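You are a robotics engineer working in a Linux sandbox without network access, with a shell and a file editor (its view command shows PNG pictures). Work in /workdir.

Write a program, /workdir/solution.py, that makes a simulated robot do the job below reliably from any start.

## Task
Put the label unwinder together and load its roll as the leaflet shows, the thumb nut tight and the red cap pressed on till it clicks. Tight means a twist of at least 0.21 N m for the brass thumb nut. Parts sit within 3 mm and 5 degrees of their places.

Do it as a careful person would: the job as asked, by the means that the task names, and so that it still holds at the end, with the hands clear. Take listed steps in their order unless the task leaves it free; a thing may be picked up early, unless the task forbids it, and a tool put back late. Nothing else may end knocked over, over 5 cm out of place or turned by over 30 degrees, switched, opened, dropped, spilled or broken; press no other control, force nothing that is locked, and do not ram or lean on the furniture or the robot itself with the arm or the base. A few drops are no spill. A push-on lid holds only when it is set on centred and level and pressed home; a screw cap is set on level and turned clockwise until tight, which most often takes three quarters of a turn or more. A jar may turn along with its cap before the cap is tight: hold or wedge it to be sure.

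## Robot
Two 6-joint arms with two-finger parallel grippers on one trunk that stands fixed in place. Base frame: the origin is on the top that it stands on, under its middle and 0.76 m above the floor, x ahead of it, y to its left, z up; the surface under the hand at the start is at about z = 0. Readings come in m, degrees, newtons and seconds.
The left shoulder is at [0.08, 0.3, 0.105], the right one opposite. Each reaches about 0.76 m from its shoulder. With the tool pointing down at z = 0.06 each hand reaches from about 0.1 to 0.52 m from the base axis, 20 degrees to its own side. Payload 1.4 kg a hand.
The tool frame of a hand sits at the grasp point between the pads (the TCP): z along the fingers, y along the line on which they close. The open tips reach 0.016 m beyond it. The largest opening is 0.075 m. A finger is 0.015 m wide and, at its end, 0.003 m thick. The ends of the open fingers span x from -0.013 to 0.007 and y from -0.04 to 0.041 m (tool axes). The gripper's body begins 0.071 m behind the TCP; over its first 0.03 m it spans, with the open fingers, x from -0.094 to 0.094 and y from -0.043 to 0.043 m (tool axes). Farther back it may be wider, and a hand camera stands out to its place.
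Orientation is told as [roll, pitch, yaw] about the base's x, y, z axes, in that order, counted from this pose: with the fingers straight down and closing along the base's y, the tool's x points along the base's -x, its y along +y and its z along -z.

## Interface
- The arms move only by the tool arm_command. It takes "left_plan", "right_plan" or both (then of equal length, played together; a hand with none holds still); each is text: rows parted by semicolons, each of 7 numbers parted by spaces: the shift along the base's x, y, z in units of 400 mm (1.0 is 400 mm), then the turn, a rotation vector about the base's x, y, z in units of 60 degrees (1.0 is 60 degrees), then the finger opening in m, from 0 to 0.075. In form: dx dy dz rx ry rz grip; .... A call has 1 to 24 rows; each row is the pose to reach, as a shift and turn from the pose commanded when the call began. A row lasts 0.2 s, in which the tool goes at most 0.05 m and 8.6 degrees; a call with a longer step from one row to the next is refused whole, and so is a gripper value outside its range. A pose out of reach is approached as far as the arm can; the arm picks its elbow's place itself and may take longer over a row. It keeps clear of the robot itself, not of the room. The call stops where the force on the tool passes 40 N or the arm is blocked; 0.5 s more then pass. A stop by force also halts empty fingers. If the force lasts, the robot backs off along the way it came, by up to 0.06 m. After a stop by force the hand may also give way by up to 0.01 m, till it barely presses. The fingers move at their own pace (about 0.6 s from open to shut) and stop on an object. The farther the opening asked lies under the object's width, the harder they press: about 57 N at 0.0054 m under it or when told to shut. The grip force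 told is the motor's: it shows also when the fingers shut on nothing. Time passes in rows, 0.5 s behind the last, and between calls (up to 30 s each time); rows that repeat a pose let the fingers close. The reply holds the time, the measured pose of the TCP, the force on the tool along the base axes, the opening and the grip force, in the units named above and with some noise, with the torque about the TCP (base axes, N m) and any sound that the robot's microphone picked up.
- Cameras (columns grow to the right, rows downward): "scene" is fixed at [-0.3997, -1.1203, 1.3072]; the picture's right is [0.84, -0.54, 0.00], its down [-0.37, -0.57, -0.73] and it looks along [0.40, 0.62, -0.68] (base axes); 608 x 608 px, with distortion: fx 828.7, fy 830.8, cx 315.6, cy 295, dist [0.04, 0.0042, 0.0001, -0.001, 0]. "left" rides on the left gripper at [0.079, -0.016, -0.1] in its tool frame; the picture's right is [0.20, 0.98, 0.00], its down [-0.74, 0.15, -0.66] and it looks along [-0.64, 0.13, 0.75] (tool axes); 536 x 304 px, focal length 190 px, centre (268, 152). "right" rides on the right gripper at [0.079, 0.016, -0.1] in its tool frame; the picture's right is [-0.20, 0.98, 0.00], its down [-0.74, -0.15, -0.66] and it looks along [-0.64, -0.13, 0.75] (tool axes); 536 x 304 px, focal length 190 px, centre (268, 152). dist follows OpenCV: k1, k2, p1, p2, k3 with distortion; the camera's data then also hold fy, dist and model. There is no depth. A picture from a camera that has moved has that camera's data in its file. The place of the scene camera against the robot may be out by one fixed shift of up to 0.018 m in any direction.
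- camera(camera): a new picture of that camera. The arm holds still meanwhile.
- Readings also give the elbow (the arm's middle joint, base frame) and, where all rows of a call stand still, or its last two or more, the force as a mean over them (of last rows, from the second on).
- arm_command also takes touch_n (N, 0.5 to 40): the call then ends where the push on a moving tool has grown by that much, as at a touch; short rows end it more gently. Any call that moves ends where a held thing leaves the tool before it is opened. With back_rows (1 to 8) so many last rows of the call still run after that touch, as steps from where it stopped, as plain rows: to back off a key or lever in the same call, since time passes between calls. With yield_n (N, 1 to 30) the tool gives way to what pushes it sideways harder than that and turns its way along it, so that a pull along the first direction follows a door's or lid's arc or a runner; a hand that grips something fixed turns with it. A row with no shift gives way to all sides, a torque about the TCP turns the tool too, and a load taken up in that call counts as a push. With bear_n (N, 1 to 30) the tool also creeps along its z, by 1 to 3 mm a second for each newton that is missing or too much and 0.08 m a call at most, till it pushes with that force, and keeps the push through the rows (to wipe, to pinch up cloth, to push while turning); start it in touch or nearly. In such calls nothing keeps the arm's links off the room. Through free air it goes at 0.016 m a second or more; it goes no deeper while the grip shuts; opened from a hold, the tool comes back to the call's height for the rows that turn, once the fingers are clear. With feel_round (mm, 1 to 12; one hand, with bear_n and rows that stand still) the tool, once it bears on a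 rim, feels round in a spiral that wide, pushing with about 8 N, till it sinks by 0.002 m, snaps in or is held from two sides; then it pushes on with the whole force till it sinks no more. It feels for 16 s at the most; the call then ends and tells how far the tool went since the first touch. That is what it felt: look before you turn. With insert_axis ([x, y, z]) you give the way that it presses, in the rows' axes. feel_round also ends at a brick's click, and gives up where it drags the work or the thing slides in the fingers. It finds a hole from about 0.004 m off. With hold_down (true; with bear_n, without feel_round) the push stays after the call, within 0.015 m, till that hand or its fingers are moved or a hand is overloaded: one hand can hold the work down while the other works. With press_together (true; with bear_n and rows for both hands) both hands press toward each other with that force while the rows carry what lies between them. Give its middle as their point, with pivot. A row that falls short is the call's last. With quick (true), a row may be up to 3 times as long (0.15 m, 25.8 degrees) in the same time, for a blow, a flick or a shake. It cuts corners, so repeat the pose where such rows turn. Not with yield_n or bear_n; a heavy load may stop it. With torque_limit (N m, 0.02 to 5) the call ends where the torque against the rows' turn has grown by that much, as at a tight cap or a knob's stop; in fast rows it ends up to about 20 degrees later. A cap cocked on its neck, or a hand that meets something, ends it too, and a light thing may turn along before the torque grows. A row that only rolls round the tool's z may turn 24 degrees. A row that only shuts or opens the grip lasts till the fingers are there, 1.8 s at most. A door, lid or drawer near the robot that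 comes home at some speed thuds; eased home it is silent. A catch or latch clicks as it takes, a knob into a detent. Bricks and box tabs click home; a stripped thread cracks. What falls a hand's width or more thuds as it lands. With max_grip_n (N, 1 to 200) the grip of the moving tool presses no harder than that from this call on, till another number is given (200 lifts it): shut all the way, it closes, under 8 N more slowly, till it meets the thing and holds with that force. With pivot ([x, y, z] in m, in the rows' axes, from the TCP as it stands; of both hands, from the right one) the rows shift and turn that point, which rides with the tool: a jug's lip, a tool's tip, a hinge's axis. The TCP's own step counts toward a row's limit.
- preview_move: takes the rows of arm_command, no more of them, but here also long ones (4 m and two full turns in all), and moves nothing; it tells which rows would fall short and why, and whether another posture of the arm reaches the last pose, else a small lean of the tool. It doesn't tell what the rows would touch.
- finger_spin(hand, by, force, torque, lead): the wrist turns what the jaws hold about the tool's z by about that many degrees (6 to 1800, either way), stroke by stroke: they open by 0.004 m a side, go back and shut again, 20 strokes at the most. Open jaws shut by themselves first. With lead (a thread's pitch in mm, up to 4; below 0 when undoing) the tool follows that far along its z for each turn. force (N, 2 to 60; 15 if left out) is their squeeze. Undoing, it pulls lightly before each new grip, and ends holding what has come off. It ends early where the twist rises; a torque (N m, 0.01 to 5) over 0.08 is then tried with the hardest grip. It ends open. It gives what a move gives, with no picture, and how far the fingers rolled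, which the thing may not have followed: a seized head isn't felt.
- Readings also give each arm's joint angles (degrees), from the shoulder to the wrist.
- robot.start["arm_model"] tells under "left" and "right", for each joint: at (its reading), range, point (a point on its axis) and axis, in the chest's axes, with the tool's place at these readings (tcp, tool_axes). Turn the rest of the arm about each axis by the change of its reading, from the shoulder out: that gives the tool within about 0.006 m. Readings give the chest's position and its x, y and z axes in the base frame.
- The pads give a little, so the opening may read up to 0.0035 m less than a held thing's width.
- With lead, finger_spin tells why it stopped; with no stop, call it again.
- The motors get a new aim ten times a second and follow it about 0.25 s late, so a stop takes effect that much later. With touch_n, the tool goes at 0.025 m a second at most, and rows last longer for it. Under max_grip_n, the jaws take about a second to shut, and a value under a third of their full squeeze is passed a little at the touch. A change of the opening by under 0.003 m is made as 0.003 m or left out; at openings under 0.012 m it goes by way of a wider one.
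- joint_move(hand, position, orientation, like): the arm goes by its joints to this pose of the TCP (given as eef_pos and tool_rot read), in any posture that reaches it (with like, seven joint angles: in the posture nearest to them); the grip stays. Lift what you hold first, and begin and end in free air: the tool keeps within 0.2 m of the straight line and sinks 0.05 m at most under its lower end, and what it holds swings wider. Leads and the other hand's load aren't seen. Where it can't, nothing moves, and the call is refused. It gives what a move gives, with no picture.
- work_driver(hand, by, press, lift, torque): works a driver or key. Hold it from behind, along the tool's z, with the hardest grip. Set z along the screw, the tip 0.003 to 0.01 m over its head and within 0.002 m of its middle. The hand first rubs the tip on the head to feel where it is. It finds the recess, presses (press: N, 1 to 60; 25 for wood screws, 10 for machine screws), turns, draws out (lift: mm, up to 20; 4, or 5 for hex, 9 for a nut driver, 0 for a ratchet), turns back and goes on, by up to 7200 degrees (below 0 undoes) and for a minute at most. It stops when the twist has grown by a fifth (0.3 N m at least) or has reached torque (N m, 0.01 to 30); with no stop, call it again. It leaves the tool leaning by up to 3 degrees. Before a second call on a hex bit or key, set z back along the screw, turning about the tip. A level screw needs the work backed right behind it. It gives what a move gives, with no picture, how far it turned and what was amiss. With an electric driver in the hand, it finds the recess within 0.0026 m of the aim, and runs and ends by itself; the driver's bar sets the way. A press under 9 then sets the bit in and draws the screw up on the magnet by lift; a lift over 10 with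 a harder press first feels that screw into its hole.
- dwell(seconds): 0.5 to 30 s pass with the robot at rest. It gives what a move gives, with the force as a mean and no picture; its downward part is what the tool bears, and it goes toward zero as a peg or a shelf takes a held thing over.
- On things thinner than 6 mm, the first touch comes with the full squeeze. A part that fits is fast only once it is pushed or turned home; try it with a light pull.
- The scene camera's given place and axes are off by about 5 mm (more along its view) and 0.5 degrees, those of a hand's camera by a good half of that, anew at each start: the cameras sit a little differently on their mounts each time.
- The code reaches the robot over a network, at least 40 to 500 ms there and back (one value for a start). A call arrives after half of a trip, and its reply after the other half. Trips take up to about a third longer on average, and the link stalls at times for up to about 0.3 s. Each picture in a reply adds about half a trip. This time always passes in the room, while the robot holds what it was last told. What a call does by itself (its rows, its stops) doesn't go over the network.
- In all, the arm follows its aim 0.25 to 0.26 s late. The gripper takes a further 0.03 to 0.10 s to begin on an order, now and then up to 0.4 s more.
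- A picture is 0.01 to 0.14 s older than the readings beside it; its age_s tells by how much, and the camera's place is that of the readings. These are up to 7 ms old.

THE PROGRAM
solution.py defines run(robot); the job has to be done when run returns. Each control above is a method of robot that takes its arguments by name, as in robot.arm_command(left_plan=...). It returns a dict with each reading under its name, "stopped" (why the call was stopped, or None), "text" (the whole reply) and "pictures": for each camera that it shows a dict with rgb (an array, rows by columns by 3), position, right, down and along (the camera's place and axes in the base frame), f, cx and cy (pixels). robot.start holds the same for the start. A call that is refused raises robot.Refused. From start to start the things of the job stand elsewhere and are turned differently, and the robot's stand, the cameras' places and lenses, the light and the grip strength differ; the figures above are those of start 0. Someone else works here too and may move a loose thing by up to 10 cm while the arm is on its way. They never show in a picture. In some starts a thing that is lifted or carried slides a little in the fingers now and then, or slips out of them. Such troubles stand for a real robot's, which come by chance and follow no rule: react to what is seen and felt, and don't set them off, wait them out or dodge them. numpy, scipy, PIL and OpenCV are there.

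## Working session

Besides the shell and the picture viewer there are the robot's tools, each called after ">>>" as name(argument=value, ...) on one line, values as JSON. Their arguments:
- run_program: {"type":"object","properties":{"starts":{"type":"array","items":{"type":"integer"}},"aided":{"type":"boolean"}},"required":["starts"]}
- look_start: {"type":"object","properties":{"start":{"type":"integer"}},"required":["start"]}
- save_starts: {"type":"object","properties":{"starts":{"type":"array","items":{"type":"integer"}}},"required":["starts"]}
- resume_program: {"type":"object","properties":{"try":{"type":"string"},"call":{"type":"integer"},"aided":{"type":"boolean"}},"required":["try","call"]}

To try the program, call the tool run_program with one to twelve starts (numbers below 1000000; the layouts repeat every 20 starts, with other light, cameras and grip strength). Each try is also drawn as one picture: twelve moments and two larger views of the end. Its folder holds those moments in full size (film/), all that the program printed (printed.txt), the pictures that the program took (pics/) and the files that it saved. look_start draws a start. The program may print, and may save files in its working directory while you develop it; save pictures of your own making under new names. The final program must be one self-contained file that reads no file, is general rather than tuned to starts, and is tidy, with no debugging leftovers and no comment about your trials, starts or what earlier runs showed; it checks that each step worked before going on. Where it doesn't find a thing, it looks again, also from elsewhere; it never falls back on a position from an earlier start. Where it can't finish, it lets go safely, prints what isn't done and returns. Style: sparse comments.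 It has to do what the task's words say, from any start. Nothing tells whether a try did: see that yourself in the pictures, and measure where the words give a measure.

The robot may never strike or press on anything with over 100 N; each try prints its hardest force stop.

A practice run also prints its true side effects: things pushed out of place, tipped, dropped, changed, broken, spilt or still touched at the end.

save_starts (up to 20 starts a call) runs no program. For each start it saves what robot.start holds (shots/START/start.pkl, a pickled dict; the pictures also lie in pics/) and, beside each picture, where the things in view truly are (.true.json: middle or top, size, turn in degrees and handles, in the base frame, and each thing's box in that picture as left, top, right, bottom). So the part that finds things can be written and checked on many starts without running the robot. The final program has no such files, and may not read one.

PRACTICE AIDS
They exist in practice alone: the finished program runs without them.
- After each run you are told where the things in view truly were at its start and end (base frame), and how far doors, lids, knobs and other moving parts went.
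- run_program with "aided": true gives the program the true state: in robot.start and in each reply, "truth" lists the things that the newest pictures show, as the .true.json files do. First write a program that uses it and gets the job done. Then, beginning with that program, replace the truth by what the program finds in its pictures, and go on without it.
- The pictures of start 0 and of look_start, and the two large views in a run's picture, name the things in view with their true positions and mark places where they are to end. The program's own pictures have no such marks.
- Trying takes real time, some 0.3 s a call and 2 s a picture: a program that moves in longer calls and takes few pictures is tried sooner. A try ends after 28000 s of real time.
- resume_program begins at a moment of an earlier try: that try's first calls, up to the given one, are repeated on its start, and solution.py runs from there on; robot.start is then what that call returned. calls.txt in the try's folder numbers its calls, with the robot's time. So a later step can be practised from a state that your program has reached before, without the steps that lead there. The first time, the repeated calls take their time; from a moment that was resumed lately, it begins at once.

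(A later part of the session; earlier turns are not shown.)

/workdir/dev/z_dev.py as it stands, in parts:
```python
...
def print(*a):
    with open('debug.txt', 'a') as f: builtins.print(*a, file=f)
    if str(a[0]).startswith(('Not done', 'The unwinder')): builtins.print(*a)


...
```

```bash
cd /workdir/dev; cat e_job.py
```

```text
GREY = [(-0.3, 0.3), (-0.35, 0.4)]
BLUE = [(-1.5, -0.05), (0.25, 1.5)]
ORANGE = [(0.25, 1.5), (-2, -0.15)]
BRASS = [(0, 0.55), (-2, -0.25)]
RED = [(0.45, 3), (-0.4, 0.4)]

# Heights of a part's underside: at the rim it has to get over, where it is let go, and where it belongs.
Seat = namedtuple("Seat", "peg rim release rest")


class Scene:
    """What is known about the things, kept up to date from the hand cameras."""

    def __init__(self, belief):
        self.belief = belief
        self.base, self.landmark = Base(belief, "base"), None
        self.collar = Part(belief, "brake collar", [(16.7, 0, 12)], 4.1, GREY,
                           Seat(SPINDLE, 0.107, 0.029, PLATE_TOP), tilts=[90])
        self.blue = Part(belief, "blue hub flange", [(48.4, 0, 3), (12.2, 3, 24), (10.1, 24, 26)], 4.1, BLUE,
                         Seat(SPINDLE, 0.107, 0.028, 0.026), gripped=1)
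        self.roll = Part(belief, "label roll", [(29.1, 0, 42)], 12.6, GREY,
                         Seat(SPINDLE, 0.052, 0.031, 0.029), tilts=[90])
        self.orange = Part(belief, "orange top flange", [(48.4, 0, 3), (15.9, 3, 16.8)], 4.1, ORANGE,
                           Seat(SPINDLE, 0.107, 0.073, 0.071), gripped=1)
        self.nut = Part(belief, "thumb nut", [(14.1, 4.3, 16), (8, 0, 4.3)], 4.1, BRASS,
                        Seat(SPINDLE, 0.107, 0.097, 0.088), tilts=[180, 90])
        self.roller = Part(belief, "guide roller", [(10.9, 0, 50)], 3, GREY,
                           Seat(POST, 0.087, 0.028, FOOT_TOP), tilts=[90, 72])
        self.cap = Part(belief, "red cap", [(8.9, 0, 13), (6.1, 15.5, 16)], 3.8, RED,
                        Seat(POST, 0.087, 0.082, 0.078), tilts=[180, 90, 135], blind=True)
        self.parts = [self.collar, self.blue, self.roll, self.orange, self.nut, self.roller, self.cap]
        self.flanges = [self.blue, self.orange]
        self.small_parts = [self.roll, self.roller, self.collar, self.nut, self.cap]

    def known(self):
        return [thing for thing in [self.base] + self.parts
                if not thing.lost and not (thing.parent is self.base and self.base.lost)]

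    def missing_beside(self, thing):
        """The lost parts that are kept in one tray with the thing."""
        return [part for tray in (self.flanges, self.small_parts) if thing in tray for part in tray
                if part.lost or part is thing]

    def fit(self, shot, thing, reach, guess=None):
        return Fit(self.belief, shot, thing, self.known(), reach, guess)

    def support(self, shot, thing):
        return Trace(shot, thing, self.known(), self.belief.mean, 1.5).support(self.belief.mean)

    def blur(self, shot, thing):
        """How far the thing may lie from where it is expected in the picture, in pixels."""
        x, index = self.belief.mean, np.r_[shot.hand.errors.index, thing.variables()]
        probes = np.vstack([thing.outline(UP).arrays()[0][::15], np.zeros(3)])
        expected = shot.pixels(apply(shot.view(thing, x), probes))
        inside = (np.abs(expected - shot.centre) < shot.centre).all(axis=1)
        values, vectors = np.linalg.eigh(self.belief.cov[np.ix_(index, index)])
        spread = np.zeros(len(probes))
        for value, vector in zip(values, vectors.T):
            nudged = x.copy()
            nudged[index] += vector * np.sqrt(max(value, 0)) / 10
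            spread += np.sum((shot.pixels(apply(shot.view(thing, nudged), probes)) - expected) ** 2, axis=1) * 100
        return np.sqrt(np.median(spread[inside])) if inside.any() else 0.0

    def in_view(self, shot, thing, share, distance):
        x = self.belief.mean
        return (np.linalg.norm(shot.view(thing, x)[:3, 3]) < distance
                and Trace(shot, thing, self.known(), x, 1.5).share > share)

    def coloured_right(self, shot, part, x, bleached):
        view = shot.view(part, x)
        points = apply(view, face_ring(part, unit(inverse(view)[:3, 3])[2]))
        seen = shot.clear(points, x)
        colours = shot.sample(shot.pixels(points[None]))[0, seen]
        return seen.sum() < 2 or part.looks_right(np.median(colours, axis=0), bleached)

    def convincing(self, shot, thing, fit, expected_here):
        if thing is self.base:
            enough = fit.support > 0.7 if expected_here else fit.support > 0.9 and fit.share > 0.55
        elif self.coloured_right(shot, thing, fit.x, bleached=False):
            enough = fit.support > (0.5 if expected_here else 0.68)
        else:
            enough = (fit.support > (0.65 if expected_here else 0.85)
                      and self.coloured_right(shot, thing, fit.x, bleached=True))
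        return enough and fit.surprise < 5

    def candidates(self, shot, thing, fallen=False):
        """Poses at which the picture may show the thing."""
        if thing is self.base:
            return plate_candidates(shot)
        floors = {TRAY_FLOOR} | {top for top, _ in self.ledges(np.zeros((1, 3)), thing)}
        height = min(thing.height, thing.radius) if fallen else thing.height
        spots = np.vstack([ground_points(shot, floor + height, 2 if fallen else 1.5) for floor in floors]) - height * UP
        tops = np.max([np.where(inside, top, TRAY_FLOOR) for top, inside in self.ledges(spots, thing)]
                      + [np.full(len(spots), TRAY_FLOOR)], axis=0)
        eye, poses = shot.camera(self.belief.mean)[:3, 3], []
        spots = spots[(np.abs(spots[:, 2] - tops) < 0.1 * MM) & (spots[:, 0] > 0.05)
                      & (np.linalg.norm(spots - eye, axis=1) < (0.4 if fallen else 0.55))]
        attitudes = thing.attitudes(4 * MM) if fallen else [np.eye(3)]
        for score, pose in part_candidates(shot, thing, spots, attitudes, 8 if fallen else 3):
            debug('cand', thing.name, score, pose[:3, 3], pose[:3, 2])
            if score > (0.27 if fallen else 0.42) and not self.hidden(shot, thing.spot(pose) + height * UP, thing):
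                poses.append(pose)
        return poses

    def hidden(self, shot, point, part):
        """Whether a point of the part would lie in or behind another thing."""
        eye = shot.camera(self.belief.mean)[:3, 3]
        return any(behind_cylinder(apply(inverse(other.pose()), [point]), apply(inverse(other.pose()), eye), *solid)[0]
                   for other in self.known() if other is not part and other.parent is not shot.hand
                   for solid in other.solids)

    def ledges(self, places, part):
        """The plate and the flanges on it, each as its height and which of the places lie over it."""
        if not self.base.lost:
            yield PLATE_TOP, self.base.distance(places) == 0
            for flange in self.flanges:
                if flange.parent is self.base and flange is not part:
                    yield flange.seat.rest + 3 * MM, level_gap(places, flange.position()) < flange.radius

    def track(self, shot, thing):
        """Fits a thing where it is expected, or else near there."""
        reach, is_base = np.clip(2.5 * self.blur(shot, thing), 2.5, 14), thing is self.base
        sure, fit, slack = reach < 6, self.fit(shot, thing, reach), np.array([3, 3, 0 if is_base else 2]) * MM
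        if fit.surprise > 4 and fit.support > 0.75:
            self.belief.loosen(thing.index[:3], slack)
            fit = self.fit(shot, thing, reach)
        if not self.convincing(shot, thing, fit, False) and not (sure and (is_base or fit.share < 0.6)):
            for pose in self.candidates(shot, thing):
                shift = (apply(pose, thing.centre) - thing.middle()) * [1, 1, 0]
                if np.linalg.norm(shift) < (0.015 if sure else 0.07):
                    self.belief.loosen(thing.index[:3], slack * sure)
                    shifted = self.fit(shot, thing, 12 if is_base else 4, thing.guess(frame(shift)))
                    fit = max(fit, shifted, key=lambda each: each.support)
        good = self.convincing(shot, thing, fit, sure)
        debug('track', shot, thing, fit, good, reach)
        if good:
            fit.accept()
            if thing.only_seen_from is None or np.linalg.norm(shot.camera(fit.x)[:3, 3] - thing.only_seen_from) > 0.025:
                thing.only_seen_from = None
                thing.seen_by.add(shot.hand.side)
        elif fit.support < 0.35 and fit.share > 0.6 and sure:
            thing.lost = True
        return good

    def track_landmark(self, shot):
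        """Fits the collar or flange on the spindle, which pins the base down where little of its plate shows."""
        part = self.landmark
        if part is None or self.base.lost or not self.in_view(shot, part, 0.12, 0.3):
            return False
        fit = self.fit(shot, part, np.clip(2.5 * self.blur(shot, part), 2.5, 6))
        good = fit.support > 0.6 and fit.surprise < 4
        debug('track', shot, part, fit, good, 77)
        if good:
            fit.accept()
        return good

    def track_held(self, shot, part):
        """Fits a held part, which may have slid down or turned between the pads."""
        best = steady = self.fit(shot, part, max(2.5, 2.5 * self.blur(shot, part)))
        rating, saved, down = steady.support, self.belief.cov.copy(), -shot.posture.read[2, :3]
        if rating < 0.8:
            self.belief.loosen(part.index, part.sigmas([4 * MM, 0.2 * MM, 6 * MM], [0.3 * DEG, 6 * DEG, 0]))
            slides = np.arange(0, 6 * MM if rating > 0.65 else min(part.height, 0.03), 5 * MM)
            turns = np.array([0, 9, -9] + ([18, -18, 27, -27] if rating < 0.5 else [])) * DEG
            for slide, turn in product(slides, turns):
                fit = self.fit(shot, part, 5, part.guess(about(GRIP_POINT, [0, turn, 0]) @ frame(slide * down)))
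                doubt = 0.07 + 0.025 * fit.surprise
                if fit.support - doubt > rating:
                    best, rating = fit, fit.support - doubt
            self.belief.cov = saved
        debug('track', shot, part, best, best.support > 0.5, 0 if best is steady else 99)
        if best.support > 0.5:
            best.accept()

    def height_on_peg(self, shot, part):
        """Fits a part on its peg at whichever height it shows best. Returns that height, or None."""
        def fit_at(height):
            self.mount(part, height)
            return self.fit(shot, part, 2)

        def support_at(height):
            self.mount(part, height)
            return self.support(shot, part)

        heights = np.arange(part.seat.rest, part.seat.peg[2] + 2 * MM, MM)
        likely = peaks(np.array([support_at(height) for height in heights]), heights[:, None], 1.5 * MM, 3)
        fit = fit_at(heights[max([0] + likely, key=lambda i: fit_at(heights[i]).support + 0.08 * (i == 0))])
        good = fit.support > 0.55 and self.coloured_right(shot, part, fit.x, bleached=True)
        debug('peg', shot, part, fit, good, 2)
        return part.local(fit.x)[2, 3] if good else None

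    def mount(self, part, height, play=(0.5, 0.5, 0.8)):
        part.put(frame(np.r_[part.seat.peg[:2], height]), np.array(play) * MM, parent=self.base)

    def settle(self, part):
        self.mount(part, part.seat.rest, (0.25, 0.25, 0.25))
        if part is self.collar or part in self.flanges:
            self.landmark = part

    def adopt(self, shot, thing, poses, reach):
        """Takes the first of the poses for a lost thing that the picture bears out."""
        saved = self.belief.mean.copy(), self.belief.cov.copy(), dict(vars(thing))
        for pose in poses:
            if thing is self.base:
                thing.put(pose, [0.04, 0.04, 0], spin=10 * DEG)
            else:
                thing.put(pose, [0.04, 0.04, 2.5 * MM])
            fit = self.fit(shot, thing, reach)
            good = self.convincing(shot, thing, fit, False)
            debug('adopt', shot, thing, fit, good, reach)
            if good:
                fit.accept()
                thing.only_seen_from = shot.camera(fit.x)[:3, 3]
                return True
        self.belief.mean, self.belief.cov = saved[:2]
        vars(thing).update(saved[2])
        return False

    def examine(self, shots, part, guesses, views):
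        """Takes for a fallen part what the pictures bear out best among guessed spots, each with its attitudes."""
        belief = self.belief
        prior = belief.mean, belief.cov
        outcomes, part.lost = [(0.0, part.anchor, *prior)], True
        for spot, attitudes in guesses:
            top = spot + min(part.height, part.radius) * UP
            showing = [shot for shot in shots if shot.covers(top, prior[0]) and not self.hidden(shot, top, part)][-4:]
            for score, pose in best_poses(showing, part, spot, attitudes) if len(showing) >= views else ():
                belief.mean, belief.cov = (array.copy() for array in prior)
                part.put(pose, 3 * MM, 4 * DEG, 8 * DEG * (abs(pose[2, 2]) < 0.7))
                for shot in showing:
                    self.fit(shot, part, 2.3).accept()
                score += np.mean([self.support(shot, part) for shot in showing])
                debug('way', score, part.pose())
                # On its side or upside down, more of a part's edges are faint, most so brass on brass.
                score += 0 if part.upright() else 0.32 if part is self.nut else 0.2
                if score > 1.1 and any(self.coloured_right(shot, part, belief.mean, part.upright()) for shot in showing):
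                    outcomes.append((score, pose, belief.mean, belief.cov))
                belief.mean, belief.cov = prior
        rating, part.anchor, belief.mean, belief.cov = max(outcomes, key=lambda outcome: outcome[0])
        part.lost = not rating
        debug('examine', part.name, rating, part.middle(), part.pose()[:3, 2])
        return not part.lost

    def detect(self, shot, thing):
        base = self.base
        if thing is not base:
            return self.adopt(shot, thing, self.candidates(shot, thing), 3)
        ways = [frame(axes=rot(UP * turn)) for turn in (0, np.pi)]
        options = [pose @ way for pose in self.candidates(shot, base) for way in ways[:2 if self.landmark else 1]]
        if not self.adopt(shot, base, options, 12):
            return False
        poses, scores = [base.pose() @ way for way in ways], []
        for pose in poses:
            base.put(pose, 0.0)
            mounted = [part for part in self.parts if part.parent is base]
            scores.append(posts_show(shot, pose) + sum(self.support(shot, part) for part in mounted))
        debug('posts', scores)
        base.lost = True
        return abs(scores[1] - scores[0]) > 0.12 and self.adopt(shot, base, [poses[np.argmax(scores)]], 2)

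    def update(self, shot, wanted=()):
        """Tracks all that the picture shows and searches it for the wanted things. Returns those seen."""
        base = self.base
        seen = [thing for thing in self.known() if thing.parent is None
                and self.in_view(shot, thing, *((0.2, 0.42) if thing is base else (0.4, 0.38)))
                and self.track(shot, thing)]
        if self.track_landmark(shot) and base not in seen:
            seen.append(base)
        return seen + [thing for thing in wanted if thing not in seen and self.detect(shot, thing)]
```

```bash
cd /workdir/dev; sed -n 1,360p f_run.py
```

```text
BODY_PROFILE = np.array([(-45, -220), (-45, -101), (-94, -101), (-94, -64), (65, -64), (104, -110), (45, -150),
                         (45, -220)])
BODY = np.array([[x, y, z] for start, end in zip(BODY_PROFILE, BODY_PROFILE[1:]) for y in np.linspace(-60, 60, 13)
                 for x, z in np.linspace(start, end, int(np.hypot(*(end - start)) / 10) + 2)]) * MM
FINGER_SKIN = np.array([[x, y, -back] for back in np.linspace(-12, 64, 13)
                        for x in np.linspace(np.interp(back, [-12, -1, 64], [-7, -15, -82]), 8, 11)
                        for y in np.linspace(0, np.interp(back, [-12, -1, 25, 66], [2, 3, 9, 25]), 3)]) * MM
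LEANS = np.arange(0, 26, 5) * DEG
SWIVELS = np.array([0, 20, -20, 40, -40, 50, -50, 65, -65, 80, -80]) * DEG
CARRY_GRIP_N = 30
TIGHT_NM = 0.32


def clearance(points, things):
    """The least distance of the points from the things, counting all that is under them as taken."""
    least = np.inf
    for thing in things:
        local = apply(inverse(thing.pose()), points)
        for axis, radius, _, high in thing.solids:
            sideways = np.linalg.norm(local[:, :2] - axis, axis=1) - radius
            least = min(least, np.maximum(sideways, local[:, 2] - high).min())
    return least


def gripping(point, yaw, lean):
    axes = tool_axes(yaw, lean)
    return frame(point - axes @ GRIP_POINT, axes)


def grasp_pose(part, spot, yaw, lean):
    """The tool's pose when it holds the part upright on the spot."""
    lowest = part.grip_bottom + 1.5 * MM + 8 * MM * np.cos(lean) + 6 * MM * np.sin(lean)
    return gripping(spot + max(lowest, part.height - 26 * MM) * UP, yaw, lean)


def turning_grasps(part, bearing):
    """Shallow grasps, each with a lean to set the part down at; first those that turn it most towards upright."""
    axis, least, ways = part.pose()[:3, 2], 11.5 * MM, []
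    level, lowest = np.array([0, 10, -10, 20, -20, 30]) * DEG, np.r_[-np.inf, -np.inf, part.spot()[2] + least]
    on_end, reach = abs(axis[2]) > 0.9, max(least, part.height - least)
    if on_end:
        ways = [(part.spot() + reach * UP, bearing + swivel, turn * DEG) for swivel in SWIVELS for turn in (90, -90)]
    else:
        for top in [top for top in (axis, -axis) if top[2] > -0.2] if part.reversible else [axis]:
            point = np.maximum(part.middle() + top * (reach - part.height / 2), lowest)
            yaw, tilt = np.arctan2(top[1], top[0]), np.arccos(top[2])
            turn = min(tilt, np.pi / 2) if tilt < 105 * DEG else tilt - np.pi / 2
            ways += [(point, yaw, turn), (point, yaw + np.pi, -turn)]
    for share in [0] if part.upright() else [1, 0.91, 0.84, 0]:
        lows = np.arange(-34, 0, 4) * DEG if share else level
        for askew, low, (point, yaw, turn) in product([0] if on_end else [0, 18, -18], lows, ways):
            first, second = (low, low + share * abs(turn))[::1 if turn > 0 else -1]
            yield gripping(point, yaw + askew * DEG, first), second
    for lean, across in product(level, [] if on_end else [90, -90]):
        yield gripping(np.maximum(part.middle(), lowest), np.arctan2(axis[1], axis[0]) + across * DEG, lean), lean


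def placing(part, hold, spot, yaw, lean):
    """The tool's pose at which the part, so held, or else a fingertip comes down on the spot."""
    pose = part.resting(spot, tool_axes(yaw, lean) @ hold[:3, :3]) @ inverse(hold)
    return raised(pose, max(0.0, spot[2] + FINGERTIP - pose[2, 3]))


def wide(span):
    return min(span + 0.022, Hand.OPEN)


class Job:
    def __init__(self, robot):
        self.robot, self.belief = robot, Belief()
        self.right, self.left = (Hand(robot, self.belief, side) for side in ("right", "left"))
        self.scene = Scene(self.belief)
        self.studied, self.grasps, self.attempt, self.tight = [], [], 0, False
        self.nut_lift = 2 * MM  # keeps the fingertips off the wider hub under the nut

    def other(self, hand):
        return self.left if hand is self.right else self.right

    def park(self, hand):
        if gap(hand.pose(), hand.rest)[0] > 0.03:
            hand.travel(hand.rest)

    def travel(self, hand, goal):
        self.park(self.other(hand))
        hand.travel(goal)

    def look(self, hand, *wanted):
        return self.scene.update(hand.shoot(), wanted)

    @staticmethod
    def expect(thing, seen, must_show=True):
        if thing.lost or (must_show and thing not in seen):
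            thing.seen_by.clear()
            raise Setback(f"the {thing.name} is not where it was")

    # Finding things

    def viewpoints(self, hand, position):
        radius, bearing = hand.chain.polar(position)
        for back, aside in [(0.09, 0), (0.06, 0.04), (0.06, -0.04), (0.14, 0), (0.02, 0)]:
            near = np.clip(radius - back, 0.12, 0.36)
            pose = hand.vantage(near, bearing + aside / radius, swivel=-np.arctan2(aside, max(radius - near, 0) + 0.03))
            if gap(pose, hand.pose())[0] > 0.03:
                yield pose

    def search_poses(self, hand, thing):
        """Round the thing's last place, then where it is usually kept, then all over."""
        if thing.anchor is not None:
            yield from self.viewpoints(hand, thing.position())
        bearings = (-60, -35, -10, 15, 45, 70) if hand is self.right else (0, -25, -50, -75)
        usual = -20 if thing is not self.scene.base else 45 if hand is self.right else -60
        for radius, lean in [(0.17, 6), (0.12, -4), (0.28, 8)]:
            for bearing in sorted(bearings, key=lambda bearing: abs(bearing - usual)):
                yield hand.vantage(radius, bearing * DEG, lean * DEG)

    def sight(self, hand, thing):
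        """Sees the thing where it was seen before from another place, searching for it if need be."""
        search = self.search_poses(hand, thing)
        nearby = None if thing.lost else self.viewpoints(hand, thing.position())
        if not hand.held:
            hand.grip = Hand.OPEN
        for _ in range(40):
            pose = None if thing.lost else next(nearby, None)
            if pose is None:
                thing.lost, pose = True, next(search, None)
            if pose is None:
                break
            self.travel(hand, pose)
            if thing in self.look(hand, *(self.scene.missing_beside(thing) or [thing])):
                if thing.confirmed(hand):
                    return True
                nearby = self.viewpoints(hand, thing.position())
        return False

    def locate(self, hand, thing):
        if not (self.sight(hand, thing) or self.sight(self.other(hand), thing)):
            thing.may_have_fallen = True
            raise Setback(f"the {thing.name} was not found")

    def study(self, hand, thing, height):
        """Looks at a thing from several sides, which calibrates the arm around it."""
        if (hand, thing) in self.studied:
            return
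        for back, swivel, lean in [(0.01, 0, 12), (0, 50, 8), (0, -50, 8), (0.09, 0, 27), (0.03, 0, 5)]:
            radius, bearing = hand.chain.polar(thing.position())
            poses = (hand.polar_pose(max(radius - back - closer, 0.13), bearing, height, lean * DEG, swivel * DEG)
                     for closer in np.arange(0, 0.3, 0.02))
            pose = next(filter(hand.reaches, poses), None)
            if pose is not None:
                self.travel(hand, pose)
                if thing not in self.look(hand):
                    self.locate(hand, thing)
        self.studied.append((hand, thing))

    def beyond_work(self, places):
        """How far the places lie to the side of the parts and the base. Out there, other things stand."""
        marks = [part.home for part in self.scene.parts if part.home is not None]
        across = np.vstack(marks + [apply(self.scene.base.pose(), Base.corners)])[:, 1]
        return np.maximum(across.min() - places[..., 1], places[..., 1] - across.max())

    def inspect(self, hand, part):
        """Looks closely from several sides at what may be a fallen part. Returns whether it is."""
        spot, middle, shots = part.spot(), part.middle(), []
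        bearing, hand.grip, part.lost = hand.chain.polar(middle)[1], Hand.OPEN, True
        rises = (0.06, 0.09, 0.13) if self.beyond_work(spot) < 0.06 else (0.13,)
        for swivel, lean in [(-70, 0), (0, 25), (70, 0), (0, 0)]:
            poses = (frame(middle + rise * UP, tool_axes(bearing, (lean + more) * DEG) @ rot(UP * swivel * DEG))
                     for rise in rises for more in (0, 10, 20))
            pose = next((pose for pose in poses if self.room(hand, part, pose, Hand.OPEN) > 8 * MM and hand.reaches(pose)),
                        None)
            if pose is not None:
                self.travel(hand, pose)
                shots.append(hand.shoot())
                self.scene.update(shots[-1])
        leaning = [rot(heading(angle) * min(20 * DEG, 8 * MM / part.radius)) for angle in np.arange(6) * np.pi / 3]
        return self.scene.examine(shots, part, [(spot, part.attitudes(2.5 * MM) + leaning)], views=2)

    def recover(self, part):
        """Searches for a part that may lie any way up, by what has changed. Returns whether it was found."""
        scene, last, dismissed, shots = self.scene, part.position(), [], []
        for hand in sorted((self.right, self.left), key=lambda hand: hand.chain.polar(last)[0]):
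            hand.grip = Hand.OPEN
            part.lose(last)
            for earlier in sorted(hand.album, key=lambda shot: level_gap(shot.posture.read[:3, 3], last)):
                viewpoint = hand.errors.tool(earlier.posture, self.belief.mean)
                self.travel(hand, viewpoint)
                hand.go(viewpoint)
                shot = hand.shoot()
                scene.update(shot)
                shot.of_interest = changes(shot, earlier, part)
                shots.append(shot)
                guesses = [(part.spot(pose), [pose[:3, :3]]) for pose in scene.candidates(shot, part, fallen=True)
                           if all(level_gap(part.spot(pose), spot) > 0.015 for spot in dismissed)]
                if scene.examine(shots, part, guesses, views=1):
                    dismissed.append(part.spot())
                    nearest = self.hands_for(part.spot())[0]
                    if self.inspect(nearest, part):
                        part.seen_by.add(nearest.side)
                        return True
        return False

    def fill_album(self, hand, tray):
        """Takes pictures from the tray to the middle of the top, to tell later where something has fallen."""
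        radius, bearing = hand.chain.polar(np.mean([part.home for part in tray], axis=0))
        inwards = -np.sign(hand.chain.root[1])
        sweep = np.arange(bearing - 15 * DEG * inwards, 80 * DEG * inwards, 20 * DEG * inwards)
        places = [(0.14 if i % 2 else max(0.25, radius - 0.04 * (i + 1)), angle) for i, angle in enumerate(sweep)]
        for place in [(radius - 0.02, bearing + 3 * DEG * inwards)] + places:
            self.travel(hand, hand.vantage(*place))
            hand.album.append(hand.shoot())
            self.scene.update(hand.album[-1])

    def survey(self):
        """Finds the base and all the parts."""
        scene = self.scene
        if not scene.base.confirmed():
            self.locate(self.right, scene.base)
        self.study(self.right, scene.base, 0.15)
        for hand, tray in ((self.left, scene.flanges), (self.right, scene.small_parts)):
            for part in tray:
                if part.home is None:
                    if not part.confirmed():
                        self.locate(hand, part)
                    part.home = part.position()
            if hand is self.left:
                self.study(hand, scene.blue, 0.11)
            if not hand.album:
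                self.fill_album(hand, tray)

    # Planning

    def room(self, hand, part, pose, opening):
        """How far the hand at this pose keeps from the things, the top, the trays' rims, the signs and the leaflet."""
        scene, finger = self.scene, FINGER_SKIN + [0, opening / 2, 0]
        points, place = apply(pose, np.vstack([BODY, finger, finger * [1, -1, 1]])), apply(pose, GRIP_POINT)
        body, homes = points[:len(BODY)], np.array([other.home for other in scene.parts if other.home is not None])
        beside = [thing for thing in scene.known() if thing is not part and thing.parent is not hand
                  and (thing is scene.base or level_gap(thing.position(), place) > 5 * MM)]
        over_tray = level_gap(body[:, None], homes).min(axis=1) < 0.085
        gaps = [clearance(points, beside), scene.base.gap_to_plate(points).min() + 5 * MM,
                (body[:, 2] - TRAY_RIM * over_tray).min(),
                np.maximum(SIGN_DISTANCE - self.beyond_work(body), body[:, 2] - SIGN_HEIGHT).min()]
        if level_gap(place, homes).min() > 0.085:
            foot = max(LEAFLET_X, 0 if part.lost else place[0] + 0.02, *apply(scene.base.pose(), Base.corners)[:, 0])
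            gaps.append((foot + LEAFLET_SLOPE * body[:, 2] - body[:, 0]).min())
        return min(gaps)

    def free(self, hand, part, pose):
        """Whether the hand can come down to this pose round the part."""
        path = [above(pose, rise) for rise in (0, 0.025, 0.06, leeway(pose))]
        opening = wide(part.span(pose))
        return all(self.room(hand, part, step, opening) > 3 * MM for step in path) and all(map(hand.reaches, path))

    def times_tried(self, pose):
        """How often the fingers have already gone for a part about here and this way round."""
        return sum(gap(pose, other)[0] < 0.02 and abs(pose[:3, 1] @ other[:3, 1]) > 0.85 for other in self.grasps)

    def yaws(self, hand, part, spot, lean, rises=(0, 0.06)):
        """The yaws at which the hand can hold the part there and at these heights above, the roomiest first."""
        base, bearing, swivels, rated = self.scene.base, hand.chain.polar(spot)[1], list(SWIVELS), []
        if 0 < base.distance(spot) < part.radius + 0.02:
            along_plate = (np.arctan2(*base.pose()[1::-1, 0]) - bearing) % (np.pi / 2)
            swivels += [along_plate, along_plate - np.pi / 2]
        for swivel in swivels:
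            pose = grasp_pose(part, spot, bearing + swivel, lean)
            room = self.room(hand, part, pose, wide(part.width))
            if room > 3 * MM:
                rated.append((abs(swivel) * 0.003 - min(room, 0.012), bearing + swivel, pose))
        for _, yaw, pose in sorted(rated, key=lambda option: option[0]):
            if all(hand.reaches(raised(pose, rise)) for rise in rises):
                yield yaw

    def seat_yaws(self, hand, part, lean, slid=0.0):
        seat = part.seat
        rises = (0, seat.peg[2] + max(0.015, 0.01 + slid) - seat.release)
        return self.yaws(hand, part, self.scene.base.at(seat.peg, seat.release), lean, rises)

    def choose(self, yaws, purpose):
        """The best of the yaws, or a clearly different one if that has been tried in vain."""
        distinct = []
        for yaw in yaws:
            if all(abs(yaw - other) > 27 * DEG for other in distinct):
                distinct.append(yaw)
        if not distinct:
            raise Setback(f"no hand pose {purpose}")
        return distinct[self.attempt // 2 % len(distinct)]

    @staticmethod
    def workable(leans, yaws):
        """The leans for which there are yaws, also if the part turns a little between the pads."""
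        return (lean for lean in leans if all(next(yaws(lean + more * DEG), None) is not None for more in (-2, 0, 2)))

    def leans_at(self, hand, part, spot, leans=LEANS):
        return self.workable(leans, lambda lean: self.yaws(hand, part, spot, lean))

    def seat_leans(self, part):
        return {hand: list(self.workable(leans, lambda lean: self.seat_yaws(hand, part, lean)))
                for hand, leans in ((self.right, LEANS), (self.left, LEANS[:-1]))}

    def hands_for(self, position):
        """The hands that can work there clear of the other one, the nearer first."""
        hands = [hand for hand in (self.right, self.left) if level_gap(self.other(hand).rest[:3, 3], position) > 0.19]
        return sorted(hands, key=lambda hand: hand.chain.polar(position)[0])

    def plan(self, part, spot, seat_leans):
        """The hand and the lean with which the part can be both picked up there and fitted, or None."""
        return next(((hand, lean) for hand in self.hands_for(spot)
                     for lean in self.leans_at(hand, part, spot, seat_leans[hand])), None)

    def free_spots(self, hand, part, middle=0.0):
        """Places on the bare top to either side of that y, the plainest first."""
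        scene = self.scene
        spots = np.array([[x, middle + y, 0] for x in np.arange(0.16, 0.33, 0.02) for y in np.arange(-0.12, 0.11, 0.02)])
        free = scene.base.distance(spots) > part.radius + 0.03
        for other in scene.parts:
            if other.home is not None:
                free &= level_gap(spots, other.home) > part.radius + 0.11
            if other is not part and other.parent is None and not other.lost:
                free &= level_gap(spots, other.position()) > part.radius + other.radius + 0.03
        spots = spots[free]
        if not len(spots):
            return []
        self.travel(hand, next(self.viewpoints(hand, spots.mean(axis=0))))
        cost = busyness(hand.shoot(), spots, part.radius + 0.015) + 0.3 * level_gap(spots, spots.mean(axis=0))
        debug('spots', len(spots), spots[cost.argmin()], float(cost.min()))
        return list(spots[np.argsort(cost)])

    # Handling

    def upright_grasp(self, hand, part, lean):
        poses = [grasp_pose(part, part.foot(), yaw, lean) for yaw in self.yaws(hand, part, part.foot(), lean)]
        if not poses:
            raise Setback(f"no hand pose to take the {part.name}")
        return min(poses, key=self.times_tried)

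    def grasp(self, hand, part, pose):
        on_part, span = inverse(part.pose()) @ pose, part.span(pose)
        hand.grip = wide(span)
        self.grasps.append(pose)
        self.travel(hand, above(pose, leeway(pose)))
        for rise in (0.025, 0.016):
            self.expect(part, self.look(hand), must_show=rise > 0.02 and part.parent is None and part.upright())
            hand.go(above(part.pose() @ on_part, rise), step=0.01)
        pose = part.pose() @ on_part
        depth = 2 * part.middle()[2] - part.spot()[2] - pose[2, 3] + FINGERTIP
        if hand.sink(hand.pose()[2, 3] - pose[2, 3] - 2 * MM):
            hand.go(pose)
        elif hand.pose()[2, 3] - pose[2, 3] < 0.3 * depth:
            hand.rise(1.5 * MM)
        else:
            raise Setback(f"the fingers did not get down round the {part.name}")
        self.look(hand)
        debug('grasp', hand, part, part.pose() @ on_part)
        part.may_have_fallen = True
        if not hand.close_on(span, CARRY_GRIP_N):
            raise Setback(f"the fingers did not close on the {part.name}")
        local = inverse(hand.pose()) @ part.pose()
        if span == part.width:
```

```bash
cd /workdir/dev; sed -n 361,700p f_run.py; cat z_dev.py x0.py
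```

```text
            upright = unit(local[:3, 2] * [1, 0, 1])
            local = frame(local[:3, 3] * [1, 0, 1], np.c_[np.cross([0, 1, 0], upright), [0, 1, 0], upright])
        part.put(local, np.array([1.5, 0.5, 1.5]) * MM, 0.6 * DEG, parent=hand)
        hand.held = part
        self.scene.track_held(hand.shoot(), part)
        debug('held', hand, part)

    def pick(self, hand, part, pose):
        part.taken_from = part.spot()
        self.grasp(hand, part, pose)
        if hand.follow([above(hand.pose(), rise) for rise in (0.025, leeway(pose))], 0.013):
            raise Setback(f"the {part.name} could not be lifted")
        self.scene.track_held(hand.shoot(), part)
        debug('held', hand, part)

    def holding(self, hand, position, yaw):
        """The tool's pose that has the held part upright at the position."""
        return frame(position, rot(UP * yaw)) @ inverse(hand.held.local(self.belief.mean))

    def let_go(self, hand):
        hand.held = None
        hand.set_grip(wide(hand.opening))

    def back_off(self, hand):
        """Lets go of what is not carried and goes straight up, clear of spindle and post."""
        if not hand.held and hand.grip == 0:
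            hand.set_grip(hand.opening + 0.02)
        missing = hand.height() - hand.pose()[2, 3]
        if missing > 5 * MM:
            hand.follow([above(hand.pose(), missing)], 0.02)

    def set_down(self, hand, spot, yaw, lean):
        def goal():
            return placing(part, part.local(self.belief.mean), spot, yaw, lean)

        part = hand.held
        self.travel(hand, above(goal(), leeway(goal())))
        self.scene.track_held(hand.shoot(), part)
        hand.go(above(goal(), 0.022), step=0.013)
        hand.sink(0.024)
        if hand.pose()[2, 3] > goal()[2, 3] + 0.015:
            raise Setback(f"the {part.name} could not be set down")
        spot = part.spot() * [1, 1, 0] + spot[2] * UP
        self.let_go(hand)
        part.put(frame(spot), np.array([4, 4, 2]) * MM)
        hand.rise(0.02)
        self.back_off(hand)

    def stand(self, hand, spot):
        part, lean, aslant = hand.held, hand.carrying_lean(), hand.holds_aslant()
        self.set_down(hand, spot, self.choose(self.yaws(hand, part, spot, lean), f"to set the {part.name} down"), lean)
        part.may_have_fallen = aslant

    def relay(self, part, seat_leans):
        """Sets the part down where a hand that can fit it is able to take it."""
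        hand = self.hands_for(part.spot())[0]
        leans = list(self.leans_at(hand, part, part.foot()))
        for middle in (0.0, -0.22) if leans and any(seat_leans.values()) else ():
            for spot in self.free_spots(hand, part, middle):
                lean = next(self.leans_at(hand, part, spot, leans), None) if hand in self.hands_for(spot) else None
                plan = lean is not None and self.plan(part, spot, seat_leans)
                if plan:
                    self.pick(hand, part, self.upright_grasp(hand, part, lean))
                    self.stand(hand, spot)
                    return self.locate(plan[0], part)
        raise Setback(f"no hand can bring the {part.name} to its place")

    def bays(self, hand, part):
        """Free spots, each with a yaw at which the hand has room to lean far either way."""
        for middle in ((self.scene.base.position()[1] + hand.chain.root[1]) / 2, hand.chain.root[1], 0.0):
            for spot, swivel in product(self.free_spots(hand, part, middle), (60, -60, 75, -75, 45, -45)):
                radius, bearing = hand.chain.polar(spot)
                poses = (gripping(spot + 0.012 * UP, bearing + swivel * DEG, lean * DEG) for lean in (-30, 48))
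                if radius > 0.205 and all(self.free(hand, part, pose) for pose in poses):
                    yield spot, bearing + swivel * DEG

    def turn_over(self, part):
        """Turns a fallen part a quarter towards upright, or else lays it where there is room for that."""
        for hand in self.hands_for(part.spot()):
            bays, grasps = None, turning_grasps(part, hand.chain.polar(part.spot())[1])
            for pose, lean in sorted(grasps, key=lambda grasp: self.times_tried(grasp[0])):
                if not self.free(hand, part, pose):
                    continue
                hold = inverse(pose) @ part.pose()
                bays = list(islice(self.bays(hand, part), 6)) if bays is None else bays
                for spot, yaw in bays[self.attempt // 2:] + bays:
                    if self.free(hand, part, placing(part, hold, spot, yaw, lean)):
                        debug('turn', hand.side, np.arctan2(-pose[2, 0], -pose[2, 2]) / DEG, lean / DEG, spot, (yaw - hand.chain.polar(spot)[1]) / DEG)
                        self.pick(hand, part, part.pose() @ inverse(hold))
                        return self.set_down(hand, spot, yaw, lean)
        raise Setback(f"the {part.name} cannot be turned upright")

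    def fetch(self, part):
        scene = self.scene
        self.survey()
        for _ in range(6):
            if not (part.may_have_fallen and self.recover(part)):
                self.locate(self.hands_for(part.position())[0], part)
            hand = self.hands_for(part.spot())[0]
            if part.upright() and next(self.leans_at(hand, part, part.foot()), None) is not None:
                break
            self.turn_over(part)
        else:
            raise Setback(f"the {part.name} does not stay upright")
        part.may_have_fallen, seat_leans = False, self.seat_leans(part)
        if not self.plan(part, part.foot(), seat_leans):
            self.relay(part, seat_leans)
        plan = self.plan(part, part.foot(), seat_leans)
        debug('plan', part.name, plan and (plan[0].side, round(plan[1] / DEG)))
        if not plan:
            raise Setback(f"no hand can bring the {part.name} to its place")
        hand, lean = plan
        self.study(hand, scene.base, 0.15)
        for thing in (scene.base, part):
            if not thing.confirmed(hand):
                self.locate(hand, thing)
        self.pick(hand, part, self.upright_grasp(hand, part, lean))

    # Fitting

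    def aim(self, hand):
        """Brings the held part just over the rim that it has to pass."""
        scene, part = self.scene, hand.held
        base, seat = scene.base, part.seat
        if not base.confirmed(hand):
            self.locate(hand, base)
        lean = hand.lean()
        slid = (self.holding(hand, UP, 0) - grasp_pose(part, UP, 0, lean))[2, 3]
        yaws = [] if hand.holds_aslant() else list(self.seat_yaws(hand, part, lean, slid))
        if not yaws:
            self.put_aside(hand)
        yaw = self.choose(yaws, f"to fit the {part.name}")
        self.travel(hand, self.holding(hand, base.at(seat.peg, seat.peg[2] + 0.025), yaw))
        for count, height in enumerate([seat.peg[2] + 0.012, seat.rim + 0.007] + [seat.rim + 0.004] * 4):
            shot = hand.shoot()
            self.expect(base, scene.update(shot), must_show=count == 0)
            scene.track_held(shot, part)
            debug('aim', hand, part, base.at(seat.peg, seat.rim))
            if abs(hand.lean() - lean) > 8 * DEG:
                raise Setback(f"the {part.name} turned in the fingers")
            if count > 1 and level_gap(part.position(), base.at(seat.peg, 0)) < 0.7 * MM:
                break
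            hand.follow([self.holding(hand, base.at(seat.peg, height), yaw)], step=0.01)

    def lower(self, hand):
        """Slides the held part down its peg, feeling for the way where it sticks."""
        part = hand.held
        base, seat = self.scene.base, part.seat
        safely_on = np.clip(seat.rim - 0.015, seat.release + 3 * MM, seat.rest + 0.025)
        for spiral, low_enough in [(4, seat.release + 3 * MM), (6, safely_on)]:
            if not hand.sink(part.position()[2] - seat.release):
                if part.position()[2] > seat.release + 3 * MM:
                    hand.press(5, 2, feel_round=spiral)
                hand.press(1, 12)
            self.scene.track_held(hand.shoot(), part)
            debug('low', hand, part, base.at(seat.peg, seat.release))
            if level_gap(part.position(), base.at(seat.peg, 0)) > 4.5 * MM:
                break
            if part.position()[2] < low_enough:
                return
        raise Setback(f"the {part.name} did not go on")

    def press_cap(self, hand):
        hand.set_grip(0, max_grip_n=48)
        for force in (10, 16, 22, 27, 30):
            if not self.clicked():
                hand.press(force, 12)
        hand.press(1, 20)

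    def clicked(self):
        return any(sound in hand.sounds for hand in (self.right, self.left) for sound in ("snap", "click"))

    def height_of(self, hand, part):
        """How high the part sits on its peg, as seen from here or from elsewhere. None if it is not on it."""
        scene = self.scene
        poses = self.viewpoints(hand, scene.base.at(part.seat.peg, 0))
        while True:
            shot = hand.shoot()
            height = scene.height_on_peg(shot, part) if scene.base in scene.update(shot, [scene.base]) else None
            pose = next(poses, None) if height is None else None
            if pose is None:
                break
            self.back_off(hand)
            self.travel(hand, pose)
        if height is None:
            part.lose(scene.base.at(part.seat.peg, 0))
        return height

    def fit_held(self, hand):
        part = hand.held
        self.lower(hand)
        if part is self.scene.cap:
            self.press_cap(hand)
        height = part.position()[2]
        self.let_go(hand)
        self.scene.mount(part, height)
        self.back_off(hand)

    def nut_poses(self, hand):
        """The hand's pose on the nut as a function of its swivel, and how far it can swivel either way."""
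        nut, base = self.scene.nut, self.scene.base
        bearing = hand.chain.polar(base.at(SPINDLE, 0))[1]
        for span in np.array([90, 70, 50, 30]) * DEG:
            for lean in LEANS[:4]:
                def pose(swivel, rise=0.0):
                    spot = base.at(SPINDLE, nut.seat.rest + self.nut_lift + rise)
                    return grasp_pose(nut, spot, bearing + swivel, lean)

                if all(hand.reaches(pose(swivel)) for swivel in (-span, 0, span)) and hand.reaches(pose(0, 0.02)):
                    debug('nut', span / DEG, lean / DEG)
                    return pose, span
        raise Setback("the thumb nut cannot be turned from here")

    def screw_down(self, hand):
        """Turns the nut on stroke by stroke, since the wrist's range is small."""
        nut, (pose, span) = self.scene.nut, self.nut_poses(hand)
        idle_twists = []

        def swing(end, rise=0.0, **options):
            start = rotvec(hand.pose()[:3, :3] @ pose(0)[:3, :3].T)[2]
            shares = np.linspace(0, 1, int(abs(end - start) / (7.6 * DEG)) + 2)[1:]
            return hand.follow([pose(start + share * (end - start), share * rise) for share in shares], **options)

        def take_hold(swivel, force):
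            hand.set_grip(nut.width + 0.014)
            swing(swivel)
            self.expect(self.scene.base, self.look(hand), must_show=False)
            hand.go(pose(swivel), 1 * MM)
            if not hand.close_on(nut.width, force):
                self.nut_lift += 2 * MM * np.sign(hand.opening - nut.width)
                raise Setback("the fingers did not close on the thumb nut")

        hand.grip = wide(nut.width)
        self.travel(hand, pose(0, 0.04))
        self.expect(self.scene.base, self.look(hand))
        hand.go(pose(0), step=0.01)
        for _ in range(int(8 * np.pi / span)):
            take_hold(span, 25)
            if not swing(-span, -1.5 * MM, torque_limit=0.15):
                idle_twists.append(hand.twist())
                continue
            take_hold(span / 2, 200)
            friction = np.clip(np.median(idle_twists or [0.08]), 0.04, 0.2)
            debug('idle', np.array(idle_twists))
            if self.tighten(hand, TIGHT_NM + friction):
                self.back_off(hand)
                return
        raise Setback("the thumb nut did not come tight")

    def tighten(self, hand, reading):
        for _ in range(20):
            hand.follow([about(self.scene.base.at(SPINDLE, 0), -2.5 * DEG * UP) @ hand.pose()])
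            if hand.twist() > reading:
                return True
        return False

    def install(self, part):
        """Takes the part from wherever it is now one go further to its place, and checks it there."""
        scene = self.scene
        if part.lost and part.taken_from is not None and level_gap(part.position(), scene.base.at(part.seat.peg, 0)) < 0.03:
            self.locate(self.right, scene.base)
            self.height_of(self.right, part)
        if part.parent is None:
            self.fetch(part)
        if part.parent is scene.base:
            hand = self.right
            self.locate(hand, scene.base)
        else:
            hand = part.parent
            self.right.sounds = self.left.sounds = ""
            self.aim(hand)
            self.fit_held(hand)
        for _ in range(3):
            height = self.height_of(hand, part)
            if height is None:
                raise Setback(f"the {part.name} does not show on its peg")
            debug('height', part.name, height * 1e3)
            seated = height < part.seat.rest + 4 * MM
            if seated and (self.tight if part is scene.nut else part is not scene.cap or self.clicked()):
                return scene.settle(part)
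            if part is scene.nut and height < part.seat.release + 3 * MM:
                self.screw_down(hand)
                self.tight = True
            else:
                lean = next(self.leans_at(hand, part, part.foot()), LEANS[1])
                self.grasp(hand, part, self.upright_grasp(hand, part, lean))
                self.fit_held(hand)
        raise Setback(f"the {part.name} does not sit in its place")

    def put_aside(self, hand):
        """Sets the held part down where it was taken from, or else on the bare top."""
        def first_reached(spots):
            return next((spot for spot in spots if list(self.yaws(hand, part, spot, hand.carrying_lean()))), None)

        part = hand.held
        spot = first_reached([part.taken_from])
        spot = first_reached(self.free_spots(hand, part)) if spot is None else spot
        self.stand(hand, part.home if spot is None else spot)

    def attempt_to(self, action, *arguments):
        """Runs the action. After a setback it backs the hands off and returns False."""
        try:
            action(*arguments)
            return True
        except (Setback, self.robot.Refused) as trouble:
            print(f"Setback: {trouble}.")
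        for hand in (self.right, self.left) * 2:
            with suppress(Setback, self.robot.Refused):
                self.back_off(hand)
        return False

    def run(self):
        for hand in (self.right, self.left):
            self.attempt_to(self.park, hand)
        to_do = list(self.scene.parts)
        while to_do and self.attempt < 12:
            if self.attempt_to(self.install, to_do[0]):
                checkpoint(self, to_do[0].name.split()[-2])
                to_do, self.grasps, self.attempt = to_do[1:], [], 0
            else:
                self.attempt += 1
        self.attempt = 0
        for hand in (self.right, self.left):
            for _ in range(3):
                if hand.held:
                    self.attempt_to(self.put_aside, hand)
            self.attempt_to(self.park, hand)
        print("Not done: " + ", ".join(part.name for part in to_do) + "." if to_do else "The unwinder is assembled.")


def run(robot):
    Job(robot).run()


import pickle, time
np.set_printoptions(suppress=True, linewidth=200)
TRUE = {'base': 'unwinder base', 'label roll': 'blank label roll', 'thumb nut': 'brass thumb nut', 'red cap': 'red post cap'}
DEV = {'T': {}, 'n': 0, 'draw': True, 'log': [], 'k': 0}


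import builtins
def print(*a):
    with open('debug.txt', 'a') as f: builtins.print(*a, file=f)
    if str(a[0]).startswith(('Not done', 'The unwinder')): builtins.print(*a)


class Logged:
    def __init__(s, robot):
        s.r = robot; s.start = robot.start; s.Refused = robot.Refused; DEV['log'].append(('start', {}, robot.start)); s.note(robot.start)
    def note(s, o):
        for t in o.get('truth') or []: DEV['T'][t['name']] = t
    def __getattr__(s, name):
        if name.startswith('__') or name == 'r': raise AttributeError(name)
        def call(**k):
            o = getattr(s.r, name)(**k); DEV['n'] += 1; s.note(o)
            DEV['log'].append((name, k, o if name != 'camera' else {**o, 'pictures': {c: {a: b for a, b in p.items() if a != 'rgb'} for c, p in o['pictures'].items()}}))
            opts = {a: (np.round(b, 3).tolist() if not isinstance(b, (str, bool)) else b) for a, b in k.items() if not a.endswith('_plan')}
            if name != 'camera' and (o['stopped'] or opts or o.get('heard')):
                h = k.get('hand') or ('left' if 'left_plan' in k else 'right')
                extra = [l for l in o['text'].split('\n') if l.strip() and not l.startswith(('left_', 'right_', 't:', 'chest', 'left joints', 'right joints', 'stopped in'))]
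                print('#%d' % DEV['n'], name, opts, 't', o['t'], 'F', o[h + '_ft_force'], 'M', o[h + '_wrist_torque'], 'op', o[h + '_opening'], o[h + '_finger_force'], 'STOP', o['stopped'], extra)
            return o
        return call
    def __getstate__(s): return {}


def mm(v): return (np.asarray(v) * 1e3).round(1)


def debug(kind, *a):
    n = '#%d' % DEV['n']
    if kind in ('track', 'adopt', 'peg'):
        shot, thing, fit, good, reach = a; P = thing.pose(fit.x); t = DEV['T'].get(TRUE.get(thing.name, thing.name))
        print(n, kind, thing.name, 'OK' if good else 'FAIL', 'sup %.2f sh %.2f su %.1f re %.1f' % (fit.support, fit.share, fit.surprise, reach), mm(P[:3, 3]), 'true', t and t['centre'], t and t.get('tilt', ''), *(['inhand', mm(thing.local(fit.x)[:3, 3]), (fit.x[thing.index[3:5]] / DEG).round(1)] if isinstance(thing.parent, Hand) else []))
        if DEV['draw'] and (not good or thing.parent is not None):
            k = 3; im = cv2.resize((255 * (shot.rgb[:, :, ::-1] / 255) ** .7).astype(np.uint8), None, fx=k, fy=k, interpolation=cv2.INTER_CUBIC)
            for th, tr in [(thing, fit.trace)]:
                for p, e, st in zip(shot.pixels(apply(shot.view(th, fit.x), tr.points)), tr.misses(fit.x), tr.strength):
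                    cv2.circle(im, tuple(int(v) for v in np.round((p * k - .5) * 16)), 12, (0, 255, 0) if abs(e) < .9 and st > 2 else (0, 0, 255), -1, cv2.LINE_AA, 4)
            cv2.imwrite('fit_%03d_%s.jpg' % (DEV['n'], thing.name.split()[-1]), im)
    elif kind == 'way':
        if a[0] > .8: print(n, 'way %.2f' % a[0], mm(a[1][:3, 3]), a[1][:3, 2].round(2))
    elif kind == 'examine':
        t = DEV['T'].get(TRUE.get(a[0], a[0])); print(n, kind, a[0], '%.2f' % a[1], mm(a[2]), a[3].round(2), 'true', t and (t['centre'], t['tilt']))
    elif kind == 'grasp':
        hand, part, goal = a; print(n, 'grasp miss (tool)', mm((inverse(goal) @ hand.pose())[:3, 3]), (rotvec((inverse(goal) @ hand.pose())[:3, :3]) / DEG).round(1), 'F', hand.reading('ft_force'))
    elif kind == 'held':
        hand, part = a; x = hand.belief.mean; print(n, 'held', part.name, mm(part.local(x)[:3, 3]), 'dx', mm(x[part.index[:3]]), (x[part.index[3:]] / DEG).round(1), 'op', hand.opening, hand.reading('finger_force'), 'F', hand.reading('ft_force'))
    elif kind in ('aim', 'low'):
        hand, part, top = a; P = part.pose(); print(n, kind, part.name, mm(P[:3, 3] - top), 'tilt', (P[:2, 2] / DEG).round(1), 'F', hand.reading('ft_force'), 'op', hand.opening)
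    else:
        print(n, kind, *[v.round(3) if isinstance(v, np.ndarray) else round(v, 2) if isinstance(v, float) else v for v in a])


def flatten(o, memo=None):
    memo = {} if memo is None else memo
    if isinstance(o, Logged): return ('@robot',)
    if type(o).__name__ in OWN:
        if id(o) in memo: return ('@ref', id(o))
        memo[id(o)] = 1
        return ('@obj', id(o), type(o).__name__, {k: flatten(v, memo) for k, v in o.__dict__.items()})
    if type(o) in (list, set, tuple): return ('@seq', type(o).__name__, [flatten(v, memo) for v in o])
    if isinstance(o, dict): return ('@dict', [(flatten(k, memo), flatten(v, memo)) for k, v in o.items()])
    return ('@val', tuple(o) if isinstance(o, Seat) else o)


def unflatten(f, robot, memo):
    if f[0] == '@robot': return robot
    if f[0] == '@ref': return memo[f[1]]
    if f[0] == '@obj':
        o = memo[f[1]] = object.__new__(globals()[f[2]])
        for k, v in f[3].items(): o.__dict__[k] = unflatten(v, robot, memo)
        return o
    if f[0] == '@seq': return {'list': list, 'set': set, 'tuple': tuple}[f[1]](unflatten(v, robot, memo) for v in f[2])
    if f[0] == '@dict': return {unflatten(k, robot, memo): unflatten(v, robot, memo) for k, v in f[1]}
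    return f[1]


OWN = {'Job', 'Hand', 'Scene', 'Belief', 'Chain', 'ArmErrors', 'Posture', 'Part', 'Base', 'Thing', 'Shot'}


def checkpoint(job, name):
    if name not in ('hub', 'thumb'): return print('CHECKPOINT', name, DEV['n'])
    print('CHECKPOINT', name, DEV['n']); pickle.dump((DEV['n'], flatten(job)), open('state_%s.pkl' % name, 'wb'))


def restore(robot, path):
    DEV['n'], f = pickle.load(open(path, 'rb')); job = unflatten(f, robot, {})
    for old, new in zip(job.scene.parts, Scene(Belief()).parts):
        old.__dict__.update({k: v for k, v in new.__dict__.items() if k not in ('belief', 'index', 'parent', 'anchor', 'lost', 'only_seen_from', 'home', 'seen_by', 'taken_from', 'may_have_fallen')})
    for hand in (job.right, job.left): hand.__dict__.setdefault('album', [])
    job.__dict__.setdefault('grasps', [])
    return job


def run(robot):
    try: experiment(Logged(robot))
    finally: pickle.dump(DEV['log'], open('log.pkl', 'wb')); print('cpu', time.process_time())


def experiment(robot):
    Job(robot).run()
```

```bash
cd /workdir/dev; mkdir -p old/v11 && cp [a-f]_*.py z_dev.py old/v11/
cat > mkfinal.py <<'EOF'
import re, sys, ast
text = "".join(open(f"/workdir/dev/{n}.py").read() for n in "a_core b_vision c_find d_hand e_job f_run".split())
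lines = [l for l in text.split("\n") if not re.match(r"\s*(debug|checkpoint)\(", l)]
text = "\n".join(lines)
tree = ast.parse(text)
for i, l in enumerate(lines, 1):
    if len(l) > 120: print("long", i, len(l), l.strip()[:80])
names = [n.id for n in ast.walk(tree) if isinstance(n, ast.Name) and isinstance(n.ctx, ast.Load)]
attrs = [n.attr for n in ast.walk(tree) if isinstance(n, ast.Attribute) and isinstance(n.ctx, ast.Load)]
used = set(names) | set(attrs)
for n in ast.walk(tree):
    if isinstance(n, (ast.FunctionDef, ast.ClassDef)) and n.name not in used and n.name not in ("run", "__init__"): print("unused def", n.name)
    if isinstance(n, (ast.Import, ast.ImportFrom)):
        for a in n.names:
            if (a.asname or a.name) not in used: print("unused import", a.name)
    if isinstance(n, ast.Attribute) and isinstance(n.ctx, ast.Store) and n.attr not in attrs: print("unused attr", n.attr)
    if isinstance(n, ast.FunctionDef):
        loads = {m.id for m in ast.walk(n) if isinstance(m, ast.Name) and isinstance(m.ctx, ast.Load)}
        for m in ast.walk(n):
            if isinstance(m, ast.Name) and isinstance(m.ctx, ast.Store) and m.id not in loads and m.id != "_": print("unused local", n.name, m.id)
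        for a in n.args.args:
            if a.arg not in loads and a.arg != "self": print("unused arg", n.name, a.arg)
for n in tree.body:
    if isinstance(n, ast.Assign):
        for m in ast.walk(n.targets[0]):
            if isinstance(m, ast.Name) and m.id not in names: print("unused const", m.id)
import builtins
defined = {n.id for n in ast.walk(tree) if isinstance(n, ast.Name) and isinstance(n.ctx, ast.Store)} | {n.name for n in ast.walk(tree) if isinstance(n, (ast.FunctionDef, ast.ClassDef, ast.ExceptHandler))} | {a.arg for a in ast.walk(tree) if isinstance(a, ast.arg)} | {(a.asname or a.name) for n in ast.walk(tree) if isinstance(n, (ast.Import, ast.ImportFrom)) for a in n.names} | set(dir(builtins))
print("undefined", set(names) - defined)
open(sys.argv[1] if len(sys.argv) > 1 else "/workdir/solution.py", "w").write(text)
print(len(lines), "lines")
EOF
python3 mkfinal.py /tmp/final.py
```

```text
long 1174 121 if score > 1.1 and any(self.coloured_right(shot, part, belief.mean, part.upright
long 1376 123 pose = next((pose for pose in poses if self.room(hand, part, pose, Hand.OPEN) > 
long 1520 121 spots = np.array([[x, middle + y, 0] for x in np.arange(0.16, 0.33, 0.02) for y 
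long 1815 124 if part.lost and part.taken_from is not None and level_gap(part.position(), scen
undefined set()
1886 lines
```

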